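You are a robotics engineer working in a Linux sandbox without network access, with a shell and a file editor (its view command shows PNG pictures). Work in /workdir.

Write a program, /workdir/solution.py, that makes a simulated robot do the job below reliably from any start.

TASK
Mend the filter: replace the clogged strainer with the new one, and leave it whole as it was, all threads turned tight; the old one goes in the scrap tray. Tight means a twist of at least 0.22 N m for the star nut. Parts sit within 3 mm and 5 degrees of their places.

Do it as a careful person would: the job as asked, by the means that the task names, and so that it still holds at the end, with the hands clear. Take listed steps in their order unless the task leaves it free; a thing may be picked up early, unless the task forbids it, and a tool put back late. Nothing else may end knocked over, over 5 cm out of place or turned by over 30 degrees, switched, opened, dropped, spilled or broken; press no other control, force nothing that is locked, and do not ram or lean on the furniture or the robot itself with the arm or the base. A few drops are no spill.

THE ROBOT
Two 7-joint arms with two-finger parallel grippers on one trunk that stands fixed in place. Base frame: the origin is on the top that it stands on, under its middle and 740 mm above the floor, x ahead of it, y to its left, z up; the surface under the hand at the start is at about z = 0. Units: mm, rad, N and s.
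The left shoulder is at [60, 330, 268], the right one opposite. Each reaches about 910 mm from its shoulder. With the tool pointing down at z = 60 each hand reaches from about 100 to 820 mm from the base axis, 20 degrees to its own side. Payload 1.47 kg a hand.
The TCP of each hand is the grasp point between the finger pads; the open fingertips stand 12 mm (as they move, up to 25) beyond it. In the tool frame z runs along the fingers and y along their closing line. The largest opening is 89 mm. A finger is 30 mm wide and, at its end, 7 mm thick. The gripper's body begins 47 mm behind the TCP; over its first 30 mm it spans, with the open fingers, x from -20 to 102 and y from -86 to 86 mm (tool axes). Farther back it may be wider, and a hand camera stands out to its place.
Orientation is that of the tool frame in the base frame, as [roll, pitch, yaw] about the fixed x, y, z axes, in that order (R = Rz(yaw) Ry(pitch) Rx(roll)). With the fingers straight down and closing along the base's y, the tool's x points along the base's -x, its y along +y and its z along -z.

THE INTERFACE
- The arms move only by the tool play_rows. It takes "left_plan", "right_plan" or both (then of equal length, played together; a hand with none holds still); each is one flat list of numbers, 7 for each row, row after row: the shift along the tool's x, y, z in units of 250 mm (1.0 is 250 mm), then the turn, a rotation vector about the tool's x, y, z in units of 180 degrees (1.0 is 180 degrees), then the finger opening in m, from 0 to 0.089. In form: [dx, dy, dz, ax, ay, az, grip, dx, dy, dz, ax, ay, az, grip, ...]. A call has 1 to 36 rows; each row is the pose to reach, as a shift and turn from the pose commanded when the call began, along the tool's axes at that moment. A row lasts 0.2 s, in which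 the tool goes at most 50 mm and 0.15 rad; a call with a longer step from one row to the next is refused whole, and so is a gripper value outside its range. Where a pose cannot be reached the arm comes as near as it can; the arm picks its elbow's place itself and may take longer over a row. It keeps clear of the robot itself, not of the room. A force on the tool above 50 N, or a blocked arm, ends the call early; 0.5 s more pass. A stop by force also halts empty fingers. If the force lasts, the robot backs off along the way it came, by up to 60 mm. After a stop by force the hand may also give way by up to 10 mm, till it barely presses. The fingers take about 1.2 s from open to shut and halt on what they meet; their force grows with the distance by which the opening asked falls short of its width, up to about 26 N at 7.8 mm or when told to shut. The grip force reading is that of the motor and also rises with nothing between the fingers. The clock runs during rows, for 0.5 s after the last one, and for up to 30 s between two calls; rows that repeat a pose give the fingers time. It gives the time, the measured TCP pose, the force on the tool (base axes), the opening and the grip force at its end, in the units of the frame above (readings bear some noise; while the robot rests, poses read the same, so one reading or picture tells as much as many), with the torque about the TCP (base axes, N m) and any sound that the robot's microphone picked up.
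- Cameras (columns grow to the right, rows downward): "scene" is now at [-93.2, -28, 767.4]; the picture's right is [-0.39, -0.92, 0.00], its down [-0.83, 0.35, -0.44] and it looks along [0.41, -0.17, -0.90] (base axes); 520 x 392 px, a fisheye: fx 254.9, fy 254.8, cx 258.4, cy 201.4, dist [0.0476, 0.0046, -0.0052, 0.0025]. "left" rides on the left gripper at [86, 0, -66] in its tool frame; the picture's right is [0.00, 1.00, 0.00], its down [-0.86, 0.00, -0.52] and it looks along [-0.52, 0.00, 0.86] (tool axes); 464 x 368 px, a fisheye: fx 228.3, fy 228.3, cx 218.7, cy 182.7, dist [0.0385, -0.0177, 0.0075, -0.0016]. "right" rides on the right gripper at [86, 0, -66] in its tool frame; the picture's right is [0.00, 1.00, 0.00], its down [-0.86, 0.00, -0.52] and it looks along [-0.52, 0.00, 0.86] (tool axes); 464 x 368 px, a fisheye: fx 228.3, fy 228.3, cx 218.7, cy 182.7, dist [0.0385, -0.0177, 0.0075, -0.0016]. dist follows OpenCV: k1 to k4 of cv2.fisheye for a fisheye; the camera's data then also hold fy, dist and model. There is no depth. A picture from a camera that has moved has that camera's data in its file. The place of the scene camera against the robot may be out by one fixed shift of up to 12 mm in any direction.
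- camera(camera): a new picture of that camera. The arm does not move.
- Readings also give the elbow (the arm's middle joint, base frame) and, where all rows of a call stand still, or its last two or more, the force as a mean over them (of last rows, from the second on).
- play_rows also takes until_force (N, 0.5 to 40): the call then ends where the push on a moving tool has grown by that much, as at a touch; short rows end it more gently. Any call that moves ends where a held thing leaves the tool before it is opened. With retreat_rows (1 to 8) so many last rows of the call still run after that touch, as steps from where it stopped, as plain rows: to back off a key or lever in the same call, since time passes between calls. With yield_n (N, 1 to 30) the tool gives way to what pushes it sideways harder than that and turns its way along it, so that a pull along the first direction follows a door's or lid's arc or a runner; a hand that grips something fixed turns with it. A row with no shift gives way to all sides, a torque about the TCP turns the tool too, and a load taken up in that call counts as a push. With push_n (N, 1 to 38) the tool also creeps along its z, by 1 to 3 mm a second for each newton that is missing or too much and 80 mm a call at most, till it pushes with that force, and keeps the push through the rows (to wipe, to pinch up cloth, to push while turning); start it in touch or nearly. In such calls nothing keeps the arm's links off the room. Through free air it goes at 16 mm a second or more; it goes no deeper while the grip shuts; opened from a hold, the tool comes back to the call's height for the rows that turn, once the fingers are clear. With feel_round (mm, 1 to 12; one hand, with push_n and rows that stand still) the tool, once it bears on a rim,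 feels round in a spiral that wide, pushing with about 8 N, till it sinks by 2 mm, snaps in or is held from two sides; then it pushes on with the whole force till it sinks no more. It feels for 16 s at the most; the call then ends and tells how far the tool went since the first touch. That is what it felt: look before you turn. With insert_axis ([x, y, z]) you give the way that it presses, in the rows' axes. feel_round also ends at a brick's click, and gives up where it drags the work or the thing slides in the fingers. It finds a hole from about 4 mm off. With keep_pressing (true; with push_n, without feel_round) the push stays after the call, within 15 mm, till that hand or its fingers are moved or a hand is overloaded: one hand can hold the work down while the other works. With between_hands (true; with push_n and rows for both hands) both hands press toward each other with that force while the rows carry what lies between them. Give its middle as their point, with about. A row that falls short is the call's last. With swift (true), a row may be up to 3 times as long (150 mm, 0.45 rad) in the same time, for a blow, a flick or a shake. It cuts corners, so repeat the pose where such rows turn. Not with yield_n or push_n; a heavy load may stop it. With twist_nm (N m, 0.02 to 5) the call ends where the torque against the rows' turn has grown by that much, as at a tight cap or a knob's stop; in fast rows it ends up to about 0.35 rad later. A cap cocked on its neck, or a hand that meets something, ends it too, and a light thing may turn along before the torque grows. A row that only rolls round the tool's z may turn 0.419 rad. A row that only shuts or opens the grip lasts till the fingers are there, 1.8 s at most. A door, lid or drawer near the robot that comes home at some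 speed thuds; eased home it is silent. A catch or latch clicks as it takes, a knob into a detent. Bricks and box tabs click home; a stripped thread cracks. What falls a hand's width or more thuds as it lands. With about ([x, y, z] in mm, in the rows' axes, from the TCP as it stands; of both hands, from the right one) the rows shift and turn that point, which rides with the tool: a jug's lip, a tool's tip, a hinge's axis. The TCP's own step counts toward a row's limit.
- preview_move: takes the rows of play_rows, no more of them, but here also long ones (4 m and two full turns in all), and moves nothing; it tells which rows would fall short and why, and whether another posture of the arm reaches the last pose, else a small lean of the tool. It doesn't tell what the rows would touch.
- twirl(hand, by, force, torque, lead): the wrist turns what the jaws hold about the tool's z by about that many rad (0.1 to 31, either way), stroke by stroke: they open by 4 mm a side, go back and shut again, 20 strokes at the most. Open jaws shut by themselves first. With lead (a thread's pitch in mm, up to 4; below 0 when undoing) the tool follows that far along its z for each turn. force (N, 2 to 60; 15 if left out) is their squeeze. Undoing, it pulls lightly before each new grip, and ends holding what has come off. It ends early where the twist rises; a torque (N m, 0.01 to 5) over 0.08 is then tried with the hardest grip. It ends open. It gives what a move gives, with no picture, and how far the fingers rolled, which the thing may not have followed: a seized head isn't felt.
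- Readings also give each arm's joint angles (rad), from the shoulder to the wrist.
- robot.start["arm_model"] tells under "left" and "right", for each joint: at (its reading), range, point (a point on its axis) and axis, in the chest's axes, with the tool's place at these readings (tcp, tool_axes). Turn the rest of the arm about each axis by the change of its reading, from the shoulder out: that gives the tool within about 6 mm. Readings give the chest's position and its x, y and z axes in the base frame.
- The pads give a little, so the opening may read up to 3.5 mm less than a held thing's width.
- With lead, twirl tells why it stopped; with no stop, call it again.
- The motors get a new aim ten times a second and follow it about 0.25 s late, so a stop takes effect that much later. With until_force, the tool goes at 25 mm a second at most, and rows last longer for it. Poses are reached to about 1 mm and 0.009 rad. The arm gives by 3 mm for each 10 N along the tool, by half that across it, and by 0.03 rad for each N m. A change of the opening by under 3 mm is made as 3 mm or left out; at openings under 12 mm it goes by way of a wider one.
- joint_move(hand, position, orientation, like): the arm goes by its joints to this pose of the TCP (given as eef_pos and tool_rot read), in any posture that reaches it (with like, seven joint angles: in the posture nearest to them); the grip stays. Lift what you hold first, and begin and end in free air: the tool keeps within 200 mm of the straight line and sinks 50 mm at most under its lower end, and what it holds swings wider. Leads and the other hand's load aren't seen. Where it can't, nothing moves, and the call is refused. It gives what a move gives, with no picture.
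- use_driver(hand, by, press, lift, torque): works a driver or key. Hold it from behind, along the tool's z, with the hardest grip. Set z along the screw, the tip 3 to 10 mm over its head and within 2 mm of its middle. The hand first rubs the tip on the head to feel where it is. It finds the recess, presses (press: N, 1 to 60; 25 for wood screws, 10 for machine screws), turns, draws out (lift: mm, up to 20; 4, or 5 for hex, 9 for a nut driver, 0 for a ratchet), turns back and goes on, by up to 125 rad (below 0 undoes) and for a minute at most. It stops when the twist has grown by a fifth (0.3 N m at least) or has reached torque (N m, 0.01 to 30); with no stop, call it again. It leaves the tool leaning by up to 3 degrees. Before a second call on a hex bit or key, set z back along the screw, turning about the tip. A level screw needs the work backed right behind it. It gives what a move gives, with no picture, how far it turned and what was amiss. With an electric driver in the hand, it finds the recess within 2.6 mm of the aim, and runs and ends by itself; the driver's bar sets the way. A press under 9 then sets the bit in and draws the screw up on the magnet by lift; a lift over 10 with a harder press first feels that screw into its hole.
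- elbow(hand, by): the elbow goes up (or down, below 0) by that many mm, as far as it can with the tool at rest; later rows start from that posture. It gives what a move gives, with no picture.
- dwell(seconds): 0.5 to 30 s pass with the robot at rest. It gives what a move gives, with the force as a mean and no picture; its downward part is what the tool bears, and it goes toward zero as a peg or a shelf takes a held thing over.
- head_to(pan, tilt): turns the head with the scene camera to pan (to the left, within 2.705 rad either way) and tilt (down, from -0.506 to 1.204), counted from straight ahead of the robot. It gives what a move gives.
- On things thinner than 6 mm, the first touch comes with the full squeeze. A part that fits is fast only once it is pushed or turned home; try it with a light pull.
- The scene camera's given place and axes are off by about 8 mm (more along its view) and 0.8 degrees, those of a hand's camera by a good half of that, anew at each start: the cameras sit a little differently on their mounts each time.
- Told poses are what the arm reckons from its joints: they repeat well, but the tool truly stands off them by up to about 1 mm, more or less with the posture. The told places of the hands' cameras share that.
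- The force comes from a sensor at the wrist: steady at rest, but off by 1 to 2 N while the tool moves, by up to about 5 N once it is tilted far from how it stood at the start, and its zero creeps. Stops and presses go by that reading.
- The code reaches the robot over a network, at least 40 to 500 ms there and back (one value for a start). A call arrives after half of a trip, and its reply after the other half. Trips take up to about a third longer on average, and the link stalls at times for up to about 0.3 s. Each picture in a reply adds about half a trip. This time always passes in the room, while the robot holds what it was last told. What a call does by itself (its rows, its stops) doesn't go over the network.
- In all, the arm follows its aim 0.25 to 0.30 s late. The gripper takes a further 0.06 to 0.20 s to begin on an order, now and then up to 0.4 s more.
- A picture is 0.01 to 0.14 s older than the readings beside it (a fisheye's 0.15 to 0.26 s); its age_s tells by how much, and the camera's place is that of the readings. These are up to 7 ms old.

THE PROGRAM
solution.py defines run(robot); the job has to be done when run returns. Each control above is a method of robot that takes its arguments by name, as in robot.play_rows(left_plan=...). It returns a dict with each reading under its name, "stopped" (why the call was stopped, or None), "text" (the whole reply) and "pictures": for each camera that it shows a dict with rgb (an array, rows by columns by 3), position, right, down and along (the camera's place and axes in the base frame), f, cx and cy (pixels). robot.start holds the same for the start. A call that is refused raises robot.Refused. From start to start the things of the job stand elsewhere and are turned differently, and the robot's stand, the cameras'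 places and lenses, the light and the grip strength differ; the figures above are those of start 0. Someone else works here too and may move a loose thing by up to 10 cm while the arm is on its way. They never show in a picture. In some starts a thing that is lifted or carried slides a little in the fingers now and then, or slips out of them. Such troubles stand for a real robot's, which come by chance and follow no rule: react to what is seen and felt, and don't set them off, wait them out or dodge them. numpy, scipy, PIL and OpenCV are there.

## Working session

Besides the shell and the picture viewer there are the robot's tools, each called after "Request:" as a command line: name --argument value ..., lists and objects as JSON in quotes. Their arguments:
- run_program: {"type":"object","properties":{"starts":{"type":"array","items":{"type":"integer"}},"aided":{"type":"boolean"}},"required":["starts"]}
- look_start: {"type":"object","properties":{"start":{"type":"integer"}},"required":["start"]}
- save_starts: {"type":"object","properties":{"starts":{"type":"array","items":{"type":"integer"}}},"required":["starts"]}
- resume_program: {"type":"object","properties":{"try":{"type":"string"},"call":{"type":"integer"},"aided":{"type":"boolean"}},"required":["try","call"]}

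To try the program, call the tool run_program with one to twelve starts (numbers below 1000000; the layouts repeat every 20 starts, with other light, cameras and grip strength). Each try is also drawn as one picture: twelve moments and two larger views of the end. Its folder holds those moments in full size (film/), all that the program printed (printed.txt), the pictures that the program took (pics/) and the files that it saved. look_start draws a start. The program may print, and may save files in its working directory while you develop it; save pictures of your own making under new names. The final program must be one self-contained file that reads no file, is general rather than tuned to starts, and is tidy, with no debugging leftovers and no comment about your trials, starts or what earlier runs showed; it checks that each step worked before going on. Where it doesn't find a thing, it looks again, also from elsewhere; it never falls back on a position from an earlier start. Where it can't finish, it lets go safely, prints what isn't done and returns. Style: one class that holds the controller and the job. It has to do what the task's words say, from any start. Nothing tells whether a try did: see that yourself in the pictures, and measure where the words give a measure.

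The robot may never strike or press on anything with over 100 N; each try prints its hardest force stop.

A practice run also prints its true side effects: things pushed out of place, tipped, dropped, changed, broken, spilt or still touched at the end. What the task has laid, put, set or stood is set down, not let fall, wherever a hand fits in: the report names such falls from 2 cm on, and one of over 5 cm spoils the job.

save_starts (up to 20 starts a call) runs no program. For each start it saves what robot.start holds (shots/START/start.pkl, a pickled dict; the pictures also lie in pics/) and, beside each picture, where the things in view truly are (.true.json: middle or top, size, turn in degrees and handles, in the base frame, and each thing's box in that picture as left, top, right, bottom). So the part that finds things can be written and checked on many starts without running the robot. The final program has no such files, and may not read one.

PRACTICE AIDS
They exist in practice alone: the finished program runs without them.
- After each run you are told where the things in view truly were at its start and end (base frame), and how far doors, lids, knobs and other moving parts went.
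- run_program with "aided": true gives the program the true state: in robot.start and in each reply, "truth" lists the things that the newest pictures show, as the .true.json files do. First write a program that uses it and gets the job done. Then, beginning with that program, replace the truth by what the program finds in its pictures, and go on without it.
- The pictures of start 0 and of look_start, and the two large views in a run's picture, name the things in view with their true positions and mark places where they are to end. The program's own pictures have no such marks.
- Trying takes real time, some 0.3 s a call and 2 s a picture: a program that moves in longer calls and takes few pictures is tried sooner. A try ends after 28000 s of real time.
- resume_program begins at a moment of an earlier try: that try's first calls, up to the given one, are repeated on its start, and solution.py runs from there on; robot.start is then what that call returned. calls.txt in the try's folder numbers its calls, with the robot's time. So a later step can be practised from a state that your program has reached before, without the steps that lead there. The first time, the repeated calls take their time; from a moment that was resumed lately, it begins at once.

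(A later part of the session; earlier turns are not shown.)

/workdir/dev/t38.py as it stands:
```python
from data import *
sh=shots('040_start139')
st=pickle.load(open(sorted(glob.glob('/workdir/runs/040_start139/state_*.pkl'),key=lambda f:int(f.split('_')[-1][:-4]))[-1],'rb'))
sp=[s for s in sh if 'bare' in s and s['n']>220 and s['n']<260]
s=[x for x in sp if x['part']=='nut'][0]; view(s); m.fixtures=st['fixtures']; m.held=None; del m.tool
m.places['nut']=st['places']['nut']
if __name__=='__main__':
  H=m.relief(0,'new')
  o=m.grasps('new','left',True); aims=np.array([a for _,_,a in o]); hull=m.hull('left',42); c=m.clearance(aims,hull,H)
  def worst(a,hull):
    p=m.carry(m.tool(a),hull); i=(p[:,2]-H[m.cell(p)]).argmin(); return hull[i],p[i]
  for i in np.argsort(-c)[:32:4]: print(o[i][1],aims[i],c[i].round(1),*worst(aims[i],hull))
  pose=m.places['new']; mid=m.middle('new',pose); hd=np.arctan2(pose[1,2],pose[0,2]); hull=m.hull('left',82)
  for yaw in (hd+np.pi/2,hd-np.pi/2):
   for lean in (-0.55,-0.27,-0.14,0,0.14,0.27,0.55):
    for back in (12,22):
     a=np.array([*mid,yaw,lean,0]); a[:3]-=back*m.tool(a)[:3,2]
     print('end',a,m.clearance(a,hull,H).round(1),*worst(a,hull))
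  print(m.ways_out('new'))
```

```bash
cd /workdir && cat src/2_see.py
```

```text
    # ---------------------------------------------------------------- pictures

    def view(self, picture, camera):
        """A picture with its camera's geometry and maps of its colours, taken relative to the green bench."""
        rgb = cv2.GaussianBlur(picture['rgb'].astype(np.float32), (0, 0), 0.6)
        log = np.log(rgb + 12)
        green, warm, light = log[..., 1] - (log[..., 0] + log[..., 2]) / 2, log[..., 0] - log[..., 2], log.mean(2)
        bench = green > min(0.12, np.percentile(green, 90))
        green, warm, light = (c - np.median(c[bench]) for c in (green, warm, light))
        ramp = self.ramp
        red = ramp(warm / 2 - green, 0.26, 0.36) * ramp(warm / 2 + green, 0.1, 0)
        plain = ramp(abs(warm - 0.05), 0.4, 0.25) * (1 - red)
        grey = ramp(green, -0.06, -0.14) * plain
        colours = {'bench': plain - grey, 'ground': plain - grey + red, 'red': red, 'grey': grey, 'light': light,
                   'dark': grey * ramp(light, 0, -0.5), 'blue': ramp(warm, -0.25, -0.55),
                   'brass': ramp(warm, 0.25, 0.6) * ramp(green, -0.4, -0.28)}
        gx, gy = (cv2.Sobel(log, cv2.CV_32F, *order, scale=0.125) for order in ((1, 0), (0, 1)))
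        xx, xy, yy = (cv2.GaussianBlur(g.sum(2), (0, 0), 1.0) for g in (gx * gx, gx * gy, gy * gy))
        view = Record(camera=camera, picture=picture, rgb=rgb, colours=colours,
                      tool=self.tool(self.actual(camera)) if camera in SIDE else None,
                      grain=np.dstack([xx - yy, 2 * xy]) / (xx + yy + 0.003)[..., None],
                      middle=np.array([picture['cx'], picture['cy']]), focal=np.array([picture['f'], picture['fy']]),
                      lens=list(picture['dist'])[::-1] + [1])
        return self.mounted(view, self.mount[camera])

    @staticmethod
    def mounted(view, mount):
        """The view with its camera shifted and turned by the error of its mount."""
        axes = np.array([view.picture[key] for key in ('right', 'down', 'along')], float)
        view.centre = np.array(view.picture['position'], float) + mount[:3] @ axes
        view.axes = Rotation.from_rotvec(mount[3:]).as_matrix() @ axes
        return view

    @staticmethod
    def ramp(value, zero, one):
        return np.clip((value - zero) / (one - zero), 0, 1)

    @staticmethod
    def project(view, points):
        q = (points - view.centre) @ view.axes.T
        radius = np.hypot(q[..., 0], q[..., 1]) + 1e-9
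        angle = np.minimum(np.arctan2(radius, q[..., 2]), 1.6)
        return view.middle + view.focal * q[..., :2] * (angle * np.polyval(view.lens, angle ** 2) / radius)[..., None]

    @staticmethod
    def sample(image, pixels):
        """The image at these pixels, and zero outside it."""
        flat = pixels.reshape(-1, 2).astype(np.float32)
        padded = np.resize(flat, (len(flat) // 1024 + 1, 1024, 2))
        values = cv2.remap(image, padded, None, cv2.INTER_LINEAR).reshape((-1,) + image.shape[2:])
        return values[:len(flat)].reshape(pixels.shape[:-1] + image.shape[2:])

    @staticmethod
    def ring(radius, level, count=12):
        angle = np.arange(count) * 2 * np.pi / count
        return np.stack([radius * np.cos(angle), radius * np.sin(angle), np.full(count, float(level))], 1)

    @staticmethod
    def pose(place, turn=(0, 0, 0)):
        """Poses from places and rotation vectors, one or many of either."""
        place, turn = np.broadcast_arrays(np.asarray(place, float), np.asarray(turn, float))
        pose = np.tile(np.eye(4), place.shape[:-1] + (1, 1))
        pose[..., :3, :3] = Rotation.from_rotvec(turn.reshape(-1, 3).copy()).as_matrix().reshape(place.shape + (3,))
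        pose[..., :3, 3] = place
        return pose

    @staticmethod
    def carry(pose, points):
        return points @ np.swapaxes(pose[..., :3, :3], -1, -2) + pose[..., None, :3, 3]

    @staticmethod
    def grid(*axes):
        return np.stack(np.meshgrid(*axes, indexing='ij'), -1).reshape(-1, len(axes)).astype(float)

    def outline(self, view, part, poses, stride=1):
        """Points of a part's rims and walls at each pose, with their pixels, normals, colour changes and visibility."""
        shape = PARTS[part]
        eye = np.einsum('ni,nij->nj', view.centre - poses[:, :3, 3], poses[:, :3, :3])
        pieces = []
        for radius, level, lobes, face, side, cue in shape.rims:
            angle = np.linspace(0, 2 * np.pi, 48 if radius > 12 else 20, endpoint=False)[::stride]
            points, ahead = (np.stack([np.cos(a), np.sin(a), 0 * a], 1) * (radius + lobes * np.cos(6 * a))[:, None]
                             + [0, 0, level] for a in (angle, angle + 0.01))
            outward = np.cross(ahead - points, [0, 0, 1])
            outward /= np.linalg.norm(outward, axis=1, keepdims=True)
            sight = eye[:, None] - points
            sight /= np.linalg.norm(sight, axis=2, keepdims=True)
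            seen = (face * sight[..., 2] > 0.2) | (side & ((outward * sight).sum(2) > 0.12))
            pieces.append((points, ahead, outward, np.tile(cue, (len(angle), 1)), seen[..., None]))
        for way in (1, -1) if shape.wall else ():
            radius, top, bottom = shape.wall
            distance = np.hypot(eye[:, 0], eye[:, 1]) + 1e-9
            angle = np.arctan2(eye[:, 1], eye[:, 0]) + way * np.arccos(np.minimum(radius / distance, 1))
            outward = np.stack([np.cos(angle), np.sin(angle), 0 * angle], 1)[:, None]
            points = radius * outward + np.linspace(top, bottom, 10)[::stride, None] * [0, 0, 1]
            pieces.append((points, points + [0, 0, 0.2], outward, ANY, (distance > 2 * radius)[:, None, None]))
        points, ahead, outward, cues, seen = (
            np.concatenate(column, 1) for column in zip(*(np.broadcast_arrays(*piece) for piece in pieces)))
        pixels, tangent = (self.project(view, self.carry(poses, p)) for p in (points, ahead))
        normals = (tangent - pixels)[..., ::-1] * [1, -1]
        normals /= np.hypot(normals[..., :1], normals[..., 1:]) + 1e-9
        return points, pixels, normals, outward, cues, seen[..., 0]

    @staticmethod
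    def stance(pose):
        return int(np.sign(pose[2, 2])) if abs(pose[2, 2]) > 0.7 else LYING

    def colour_match(self, view, shape, poses):
        """How well the colours suit each of these poses, which all rest the same way. A lying one has its x up."""
        stance, total = self.stance(poses[0]), 0
        for colour, weight, radius, level in shape.marks[stance]:
            points = self.ring(radius, level)
            if stance == LYING:
                points = points[[3, 9] if radius > shape.radius else [-1, 0, 1]]
            total += weight * self.sample(view.colours[colour], self.project(view, self.carry(poses, points))).mean(-1)
        return total

    def edge_match(self, view, part, poses, blur=0):
        """How well the picture's edges run along the outline at each pose."""
        _, pixels, normals, *_, seen = self.outline(view, part, poses, 2)
        grain = self.sample(cv2.GaussianBlur(view.grain, (0, 0), blur) if blur else view.grain, pixels)
        nx, ny = normals[..., 0], normals[..., 1]
        agreement = grain[..., 0] * (nx * nx - ny * ny) + grain[..., 1] * 2 * nx * ny
        return (agreement * seen).sum(1) / np.maximum(seen.sum(1), 1)

    def nearest_edges(self, view, part, pose, reach):
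        """The visible outline points, and how far along its normal and how strong the edge near each one is."""
        *columns, seen = self.outline(view, part, pose[None])
        points, pixels, normals, outward, cues = (column[seen] for column in columns)
        beyond = self.project(view, self.carry(pose, points + outward)) - pixels
        normals *= np.sign((normals * beyond).sum(1, keepdims=True))
        steps = np.arange(-reach - 1, reach + 1.1, 0.5)
        line = pixels[:, None] + normals[:, None] * steps[:, None]
        profile = sum(self.sample(view.rgb, line + k * normals[:, None, ::-1] * [1, -1]) for k in (-1, 0, 1)) / 3
        slope = (profile[:, 2:] - profile[:, :-2]) / (profile.mean((1, 2), keepdims=True) + 20)
        strength = np.where(cues.any(1)[:, None], (slope * cues[:, None]).sum(2), np.linalg.norm(slope, axis=2))
        before, here, after = strength[:, :-2], strength[:, 1:-1], strength[:, 2:]
        peaks = here * (here >= before) * (here > after) * np.exp(-0.5 * (steps[2:-2] / reach) ** 2)
        best = np.arange(len(points)), peaks.argmax(1)
        shift = 0.25 * (after - before)[best] / np.maximum((2 * here - before - after)[best], 1e-6)
        offsets = steps[2:-2][best[1]] + np.clip(shift, -0.25, 0.25)
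        return Record(points=points, pixels=pixels, normals=normals, offsets=offsets,
                      weights=self.ramp(peaks[best], 0.015, 0.07))

    def fit(self, views, part, start, freedom, frame):
        """Refine a pose on the pictures' edges. freedom: how far it may shift and tilt along frame's axes."""
        freedom = np.append(freedom, 0.5)

        def moved(change):
            change = change * freedom
            pose = start.copy()
            pose[:3, :3] = (Rotation.from_rotvec(frame[:, :2] @ change[3:5]).as_matrix() @ start[:3, :3]
                            @ Rotation.from_rotvec([0, 0, change[5] * (part == 'nut')]).as_matrix())
            pose[:3, 3] += frame @ change[:3]
            return pose

        def misses(change):
            return np.concatenate([
                ((self.project(view, self.carry(moved(change), edge.points)) - edge.pixels) * edge.normals).sum(1)
                - edge.offsets for view, edge in zip(views, edges)])

        change = np.zeros(6)
        for reach in (4, 3, 2, 2, 1.5):
            edges = [self.nearest_edges(view, part, moved(change), reach) for view in views]
            miss, weights, step = misses(change), np.concatenate([edge.weights for edge in edges]), np.zeros(6)
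            slopes = np.stack([misses(change + 1e-3 * unit) - miss for unit in np.eye(6)], 1) / 1e-3
            for _ in range(5):
                weighted = slopes.T * weights / (1 + ((miss + slopes @ step) / (0.3 * reach)) ** 2)
                step = -np.linalg.solve(weighted @ slopes + np.eye(6), weighted @ miss + change)
            change += step
        return self.judged(views, part, moved(change))

    def judged(self, views, part, pose):
        """A pose with the share of its outline that is seen and its colour match; of several views, the second best."""
        fits = []
        for view in views:
            edges = self.nearest_edges(view, part, pose, 2.5)
            share = (edges.weights * (abs(edges.offsets) < 1)).sum() / max(len(edges.weights), 1)
            colour = self.colour_match(view, PARTS[part], pose[None])[0]
            fits.append(Record(pose=pose, share=share, colour=colour, score=share + 0.5 * min(colour, 0.8)))
        return sorted(fits, key=lambda fit: fit.score)[-2:][0]

    def best_pose(self, view, part, poses, freedom, frame=None, starts=3):
        """The best fit near any of the poses."""
        colour = self.colour_match(view, PARTS[part], poses)
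        keep = np.argsort(-colour)[:1500 if part != 'nut' else 300]
        poses, colour = poses[keep], colour[keep]
        if part == 'nut':
            spins = self.pose(0, np.outer(np.arange(-2, 3), [0, 0, np.pi / 15]))
            poses, colour = (poses[:, None] @ spins).reshape(-1, 4, 4), np.repeat(colour, len(spins))
        fits = [self.fit([view], part, start, freedom, start[:3, :3] if frame is None else frame)
                for start in self.apart(poses, 0.5 * colour + self.edge_match(view, part, poses), 4, starts)]
        return max(fits, key=lambda fit: fit.score)

    @staticmethod
    def apart(poses, scores, distance, count=3):
        """The best few poses that lie at a distance from each other."""
        best = []
        for _ in range(count):
            best.append(poses[scores.argmax()])
            scores = scores - 10 * (np.linalg.norm(poses[:, :3, 3] - best[-1][:3, 3], axis=1) < distance)
        return best
```

```bash
cd /workdir && cat src/3_find.py
```

```text
    # ---------------------------------------------------------------- finding things

    def look(self, camera):
        self.rest()
        return self.view(self.robot.camera(camera=camera)['pictures'][camera], camera)

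    def around(self, place, reach, step):
        span = np.arange(-reach, reach + 0.1, step)
        return self.pose(np.asarray(place) + self.grid(span, span, [0]))

    def find_filter(self, scene):
        """Find the filter in the scene, then make sure of it and of each hand's camera from close by."""
        poses = self.pose(self.grid(np.arange(120, 460, 4), np.arange(-400, 400, 4), [PARTS['nut'].seat]))
        score = self.colour_match(scene, FILTER, poses)
        for _ in range(3):
            rough = poses[score.argmax(), :3, 3]
            score[np.linalg.norm(poses[:, :3, 3] - rough, axis=1) < 60] = -1
            self.main = 'left' if rough[1] > -40 else 'right'
            other = self.other(self.main)
            self.axis = {self.main: rough[:2]}
            self.bare[:] = False
            self.note_bench(scene)
            self.note_fixtures()
            views = self.calibrate(self.main, rough)
            if views:
                self.axis[other] = self.axis[self.main]
                views += self.calibrate(other, np.append(self.axis[other], rough[2]))
                axes = np.array([scene.picture[key] for key in ('right', 'down', 'along')])
                self.mount['scene'] = np.append(axes @ np.append(self.axis[self.main] - rough[:2], 0), np.zeros(3))
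                self.bare[:] = False
                for view in views + [scene, self.look('scene')]:
                    self.note_bench(self.mounted(view, self.mount[view.camera]))
                self.note_fixtures()
                return True
        return False

    def calibrate(self, hand, top):
        """Look at the nut from several sides, and solve for the filter's axis and the error of the camera's mount."""
        views, pixels = [], []
        spread = np.array([6, 6, 6, 0.012, 0.012, 0.012, 30, 30])
        guess = np.array([0, 0, 0, 0, 0, 0, *top[:2]], float)
        solved = guess

        def misses(trial):
            centre = np.append(trial[6:], top[2])
            off = [self.project(self.mounted(view, trial[:6]), centre) - pixel for view, pixel in zip(views, pixels)]
            return np.append(np.ravel(off) / 0.5, (trial - guess) / spread)

        for ahead, aside, height, yaw in ((0, 0, 110, 0), (0, 60, 60, 0), (50, -60, 45, 0), (0, 0, 32, 0),
                                          (0, 0, 40, 1.6), (0, 0, 100, 3.1), (0, 0, 35, 3.1)):
            centre = np.append(solved[6:], top[2])
            aim = self.facing(hand, centre + [ahead, aside, height]) + [0, 0, 0, SIDE[hand] * yaw, 0, 0]
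            aim[2] -= min(self.clearance(aim, self.hull(hand), self.relief(10)) - 5, 0)
            if not self.reaches(hand, aim):
                continue
            self.travel(hand, aim, WIDE)
            view = self.mounted(self.look(hand), solved[:6])
            found = self.best_pose(view, 'nut', self.around(centre, 20 if views else 45, 1), (10, 10, 6, 0.01, 0.01))
            if found.share > 0.45 and found.colour > 0.3:
                views.append(view)
                pixels.append(self.project(view, found.pose[:3, 3]))
                solved = least_squares(misses, solved, x_scale=spread, loss='soft_l1', f_scale=2).x
        if len(views) < 5 or np.median(abs(misses(solved)[:-8])) > 2:
            return []
        self.mount[hand], self.axis[hand] = solved[:6], solved[6:]
        return views

    def find_tray(self, view):
        """Note the red tray's middle and axes, if the view shows enough of it."""
        x, y = np.arange(0, 700, 2), np.arange(-650, 650, 2)
        red = self.sample(view.colours['red'], self.project(view, self.grid(x, y, [25]))).reshape(len(x), -1) > 0.5
        solid = cv2.morphologyEx(cv2.medianBlur(red.astype(np.uint8), 5), cv2.MORPH_OPEN, np.ones((11, 11), np.uint8))
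        count, labels = cv2.connectedComponents(solid)
        for label in range(1, count):
            rows, columns = np.nonzero(labels == label)
            outline = cv2.convexHull(np.column_stack([x[rows], y[columns]]).astype(np.float32))
            middle, size, angle = cv2.minAreaRect(outline)
            if 110 < min(size) and max(size) < 190 and cv2.contourArea(outline) > 0.75 * size[0] * size[1]:
                angle = np.radians(angle + 90 * (size[0] > size[1]))
                self.tray = Record(middle=np.array(middle), across=np.array([np.cos(angle), np.sin(angle)]))
                return True
        return False

    def tray_depth(self, x, y):
        """How far places lie inside the tray's outer edge."""
        (cos, sin), x, y = self.tray.across, x - self.tray.middle[0], y - self.tray.middle[1]
        return np.minimum(65 - abs(x * cos + y * sin), 75 - abs(y * cos - x * sin))

    def middle(self, part, pose):
        return pose[..., :3, 3] - pose[..., :3, 2] * PARTS[part].height / 2

    def centred(self, part, middles, headings, tilt):
        """The poses of a part at each of the middles, tilted so far with its foot toward each of the headings."""
        turns = Rotation.from_euler('ZY', self.grid(headings, [-tilt])).as_rotvec()
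        poses = self.pose(np.reshape(middles, (-1, 1, 3))) @ self.pose(0, turns)
        return poses.reshape(-1, 4, 4) @ self.pose([0, 0, PARTS[part].height / 2])

    @staticmethod
    def level(part, stance):
        """The height of the middle of a part that rests on the bench."""
        return PARTS[part].radius if stance == LYING else PARTS[part].height / 2

    def where(self, part):
        """'filter', 'tray' or 'bench' for a part that is known to rest there properly, else None."""
        pose, shape = self.places.get(part), PARTS[part]
        if pose is None:
            return None
        middle = self.middle(part, pose)
        if self.tray is not None and self.tray_depth(*middle[:2]) > 12:
            return 'tray'
        if pose[2, 2] < np.cos(0.06):
            return None
        over_seat = pose[2, 3] - shape.seat
        if np.linalg.norm(middle[:2] - self.axis[self.main]) < 3.5 and -2 < over_seat < (9.5 if part == 'nut' else 2):
            return 'filter'
        return 'bench' if abs(pose[2, 3] - shape.height) < 2 else None

    @staticmethod
    def freedom(pose):
        return ON_END if abs(pose[2, 2]) > 0.995 else ON_SIDE if abs(pose[2, 2]) < 0.1 else ASKEW

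    def refit(self, view, part, pose, quick=False):
        """The best fit of a resting part near a pose, which may have had its ends the wrong way round."""
        freedom, fits = self.freedom(pose), []
        tilt = np.arccos(np.round(pose[2, 2]) if freedom is ON_END else pose[2, 2])
        swings = np.zeros(1) if freedom is ON_END else 0.07 * np.arange(-3, 4)
        headings = np.arctan2(-pose[1, 2], -pose[0, 2]) + swings
        middles = self.middle(part, pose) + self.grid(*[np.arange(-3, 4, 1.5) if quick else np.arange(-6, 7)] * 2, [0])
        for flip in (0, np.pi) if INVERTED in PARTS[part].marks else (0,):
            poses = self.centred(part, middles, headings + flip, abs(flip - tilt))
            fits.append(self.best_pose(view, part, poses, freedom, starts=1 if quick else 3))
        return fits[0] if fits[0].score > fits[-1].score - 0.05 else fits[-1]

    @staticmethod
    def convincing(fit):
        return fit.share > 0.45 and fit.score > 0.65

    def in_sight(self, view, points):
        """Which points lie near a hand's camera, in its picture and not behind the wide open gripper."""
        eye, ends = (self.carry(np.linalg.inv(view.tool), p) for p in (view.centre[None], points))
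        depths = (self.boxes(WIDE)[2:, :, None] - eye) / (ends - eye + 1e-9)
        enters, leaves = depths.min(1).max(-1), depths.max(1).min(-1)
        framed = (abs(self.project(view, points) - view.middle) < view.middle - 10).all(1)
        return framed & (np.linalg.norm(ends - eye, axis=1) < 480) & ~((0 < enters) & (enters < leaves)).any(0)

    def occupied(self, views, points):
        """The points in sight of the last view that no view shows against the bench or tray and no known part fills."""
        for view in views[::-1]:
            ground = cv2.erode(view.colours['ground'], np.ones((3, 3) if view is views[-1] else (7, 7), np.uint8))
            points = points[self.sample(ground, self.project(view, points)) < 0.7]
        for part, pose in self.places.items():
            points = points[np.linalg.norm(points[:, None] - self.spine(part, pose), axis=2).min(1) > 25]
        return points[self.in_sight(views[-1], points)]

    def candidates(self, views, part, stance):
        """A few rough poses on the bench, apart from each other, that suit the colours and edges in the last view."""
        view, shape, step = views[-1], PARTS[part], 3 if stance != LYING or part == 'nut' else 4
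        level = self.level(part, stance) + stance * shape.core
        cores = self.grid(np.arange(-90, 700, step), np.arange(-640, 640, step), [level])
        cores[:, 2] += TRAY_FLOOR * (self.tray_depth(*cores.T[:2]) > 0)
        cores = self.occupied(views, cores[self.fixtures[self.cell(cores)] < 60])
        beside = self.project(view, cores[:, None] + self.ring(shape.radius + 12, 0))
        cores = cores[self.sample(view.colours['ground'], beside).mean(1) > 0.2]
        if not len(cores):
            return []
        headings = np.arange(24) * np.pi / 12 if stance == LYING else [0]
        poses = self.centred(part, cores, headings, (1 - stance) * np.pi / 2) @ self.pose([0, 0, -shape.core])
        middles = self.middle(part, poses)
        was_free = self.fixtures < 40 if part == 'new' else self.bare[..., 0] & (self.fixtures == 0)
        poses = poses[was_free[self.cell(middles)] | (self.tray_depth(*middles.T[:2]) > 0)]
        if not len(poses):
            return []
        seen = np.array([self.in_sight(view, self.middle(part, poses)) for view in views])
        weights = seen / (seen.sum(0) + 0.5)
        colour = sum(weights * [np.minimum(self.colour_match(view, shape, poses), 1) for view in views])
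        colour -= (self.fixtures[self.cell(self.spine(part, poses))] > 0).mean(1)
        keep = np.argsort(-colour)[:3000]
        edges = sum(weights[:, keep] * [self.edge_match(view, part, poses[keep]) for view in views])
        return self.apart(poses[keep], 0.3 * colour[keep] + edges, 15)

    def spot(self, views, part):
        """Fits of a part in the last view, best first: on the rod or on the bench, and any way up."""
        on_rod = np.append(self.axis[self.main], PARTS[part].seat) + self.grid(*[np.arange(-3, 4)] * 2, range(30))
        fits = [self.best_pose(views[-1], part, self.pose(on_rod), (3, 3, 10, 0.03, 0.03))]
        for stance in PARTS[part].marks:
            fits += [self.refit(views[-1], part, pose, True) for pose in self.candidates(views, part, stance)]
        return sorted(filter(self.convincing, fits), key=lambda fit: -fit.score)

    def perched(self, views, part):
        """The likeliest poses of a part that hangs or leans on the rod, bred from random ones."""
        shape, random = PARTS[part], np.random.default_rng(len(views))
        half, reach = shape.height / 2, shape.radius + shape.height / 4
        x, y, z, heading, rise = random.uniform((-reach, -reach, shape.seat - half, -np.pi, -1),
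                                                (reach, reach, ROD_TOP + half, np.pi, 1), (100000, 5)).T
        turns = Rotation.from_euler('ZY', np.column_stack([heading, -np.arccos(rise)])).as_rotvec()
        poses = self.pose(np.column_stack([x, y, z]) + [*self.axis[self.main], 0], turns)
        body = np.vstack([self.ring(shape.radius - 4, level, 6) for level in (half - 3, 3 - half)])
        top = self.pose([0, 0, half])

        def solid(view):
            colour = 0.5 * (part == 'nut') * view.colours['dark'] - view.colours['ground']
            return self.sample(colour, self.project(view, self.carry(poses, body))).mean(1)

        poses = poses[np.argsort(-sum(map(solid, views)))[:3000]]
        for blur, spread in ((3, 5), (3, 4), (2, 3), (2, 2), (1, 1.5), (1, 1)):
            score = sum(solid(view) + self.edge_match(view, part, poses @ top, blur) for view in views)
            best = np.array(self.apart(poses, score, spread, 40))
            changes = random.normal(size=(25, 6)) * spread * [1, 1, 1, 0.03, 0.03, 0.1 * (part == 'nut')]
            changes[0] = 0
            poses = (best[:, None] @ self.pose(changes[:, :3], changes[:, 3:])).reshape(-1, 4, 4)
        ends = best[0] @ self.pose(0, [(0, 0, 0), (np.pi, 0, 0)]) @ top
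        return [pose for pose in ends if self.stance(pose) in shape.marks]

    def borne_out(self, views, part, poses):
        """The best fit near any of the poses that two of the views agree on, if there is one."""
        fits = []
        for pose in poses:
            witnesses = [view for view in views if self.in_sight(view, self.middle(part, pose)[None])[0]]
            if len(witnesses) > 1:
                fits.append(self.fit(witnesses, part, pose, self.freedom(pose), pose[:3, :3]))
        fits = [fit for fit in fits if fit.share > 0.55 and fit.colour > 0.3]
        return max(fits, key=lambda fit: fit.score, default=None)

    def watch(self, hand, part):
        """Bring a part's pose up to date. If it isn't where it was, it is taken off the map and the result is False."""
        view = self.look(hand)
        self.note_bench(view)
        found = self.refit(view, part, self.forget(part))
        if self.convincing(found):
            self.places[part] = found.pose
        return part in self.places

    def forget(self, part):
        """Take a part off the map, and return the pose that it had there."""
        if part in self.places:
            self.last_seen[part] = self.places[part][:2, 3]
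        return self.places.pop(part, None)

    def search(self, part, promising):
        """Look for a part, first where it was last and then all over the bench, and at each find from other sides."""
        axis = self.axis[self.main]
        hint, views, followed = self.last_seen.get(part, axis), [], [axis]
        places = [hint, *self.grid((220, 350, 480, 620), (100, 280, -100, -280)), *self.grid([300], (470, -470))]
        stops = [(place, 0) for place in places if self.fixtures[self.cell(place)] < 100]
        stops += [(place, turn) for place in self.grid([100], (130, -130)) for turn in (0, 2.8)]
        stops += [(axis, turn) for turn in (1.3, 2.6, 3.9, 5.2)]
        stops.sort(key=lambda stop: np.linalg.norm(stop[0] - hint))
        while stops:
            place, turn = stops.pop(0)
            hand = self.hover(place, turn)
            if not hand:
                continue
            views = views[-4:] + [self.look(hand)]
            self.note_bench(views[-1])
            fits = self.spot(views, part)
            found = self.borne_out(views, part, [fit.pose for fit in fits])
            if not found and place is axis and turn > 2:
                found = self.borne_out(views, part, self.perched(views[-4:], part))
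            if found:
                self.places[part] = found.pose
                return True
            for fit in fits[::-1]:
                place = self.middle(part, fit.pose)[:2]
                if fit.share > promising and np.linalg.norm(place - followed, axis=1).min() > 25:
                    followed.append(place)
                    stops[:0] = [(place, turn) for turn in (0.9, 2.2, 3.5)]
        return False

    def hover(self, place, turn):
        """Point a hand's camera at a place from high above. Returns that hand, or None if neither gets there."""
        for hand in SIDE:
            if self.aim[hand][2] < LOOKOUT - 5:
                self.rise(hand, LOOKOUT - self.aim[hand][2], until_force=15)
        for hand in sorted(SIDE, key=lambda hand: abs(self.polar(hand, place)[0] - 380) + 100 * self.is_home(hand)):
            aim = self.facing(hand, (*place, LOOKOUT)) + [0, 0, 0, SIDE[hand] * turn, 0, 0]
            aim[:2] -= 45 * (turn > 0) * np.array([np.cos(aim[3]), np.sin(aim[3])])
            aim[2] -= min(self.clearance(aim, self.hull(hand, WIDE), self.relief(15)) - 10, 0)
            if self.reaches(hand, aim):
                self.travel(hand, aim, WIDE)
                return hand
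        return None

    def look_at_held(self):
        """Bring the pose of the held part up to date, since it may have slid. Returns the view.

        A picture shows its distance poorly, so it is first taken to have slid only along the fingers.
        """
        held, fits = self.held, []
        view = self.look(held.hand)
        self.check_hold(held.hand)
        for across, tilt in ((0, 0.1), (16, 0.7)):
            tilts = np.arange(-tilt, tilt + 0.01, 0.05)
            changes = self.grid(range(-across, across + 1, 2), [0], range(-16, SLIDE + 1), [0], tilts, [0])
            poses = self.pose(held.pose[:3, 3] + changes[:, :3], changes[:, 3:])
            poses[:, :3, :3] = poses[:, :3, :3] @ held.pose[:3, :3]
            fits.append(self.best_pose(view, held.part, view.tool @ poses, HELD, view.tool[:3, :3]))
            if fits[-1].share > 0.6 and fits[-1].colour > 0.45:
                break
        found = max(fits, key=lambda fit: fit.score)
        if found.share > 0.45:
            held.pose = np.linalg.inv(view.tool) @ found.pose
        return view
```

```bash
cd /workdir && ls runs | tail -20; ls runs/044_start107; cat dev/x9.py; cat dev/t40.py; cat dev/build.sh; cat dev/ev.sh; cat dev/sum.sh
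```

```text
037_start129
037_start130
038_start124
039_start124
040_start131
040_start132
040_start133
040_start134
040_start135
040_start136
040_start137
040_start138
040_start139
040_start140
040_start143
040_start144
041_start132
042_start139
043_start139
044_start107
calls.txt
film
film.png
log.txt
pics
printed.txt
shots.pkl
solution.py
state_0.pkl


def trial(s):
    s.skip = 0; s.persist(s.transfer, 'dome', 'bench')
Dev.trial = trial
from t38 import *
part='new'; H=m.relief(0,part); hull=m.hull('left',14)
square = m.carry(m.pose(0, [0, 0, np.arctan2(*m.places[part][1::-1, 2])]), m.ring(140, 0, 4))
for way in m.ways_out(part,square):
    o=m.shoves(part,way); aims=np.array([a for _,_,a in o])
    C=np.array([m.clearance(aims+s*way,hull,H) for s in np.linspace(0,1,6)])
    i=C.min(0).argmax(); print(way[:2],aims[i],C[:,i])
    k=C[:,i].argmin(); p=m.carry(m.tool(aims[i]+k/5*way),hull); j=(p[:,2]-H[m.cell(p)]).argmin(); print('    ',hull[j],p[j])
#!/bin/bash
# dev/build.sh [final|N] [state.pkl]: join the sources into solution.py, with the development footer unless "final"
cd /workdir
cat src/[0-9]_*.py > solution.py
if [ "$1" != final ]; then python3 - "${1:-1}" "$2" >> solution.py <<'P'
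import sys,zlib,base64
s=open('dev/footer.py').read().replace('VERBOSE = 1\n',f'VERBOSE = {sys.argv[1]}\n')
if sys.argv[2]: s=s.replace("STATE = ''","STATE = %r"%base64.b64encode(zlib.compress(open(sys.argv[2],'rb').read())).decode())
print(s,end='')
P
fi
python3 -m py_compile solution.py && wc -l solution.py
#!/bin/bash
# dev/ev.sh run [from] [count]: events only
grep -v "  spot\|  bias\|  watch.*) true\|  held\|then {\|  search\|heard: thud$" /workdir/runs/$1/log.txt | sed 's/  */ /g; s/\[ /[/g; s/ \]/]/g; s/RECOVER.*/RECOVER/; s/ elbows.*//; s/ gap.*//' | cut -c1-${W:-130} | tail -n +${2:-4} | head -${3:-60}
#!/bin/bash
for d in /workdir/runs/$1_start*; do echo -n "${d##*start}: "; grep -h "wring\|Trying\|Gave\|mended\|not clear\|HAND OVER\|DRAG\|thread\|None *(\|Error\|crack" $d/log.txt | sed 's/  */ /g; s/#[0-9]* t=[0-9]* //; s/ None//g; s/Trying again: the //; s/ out of the fingers//; s/ true//' | cut -c1-110 | tr '\n' '|'; echo; done
```

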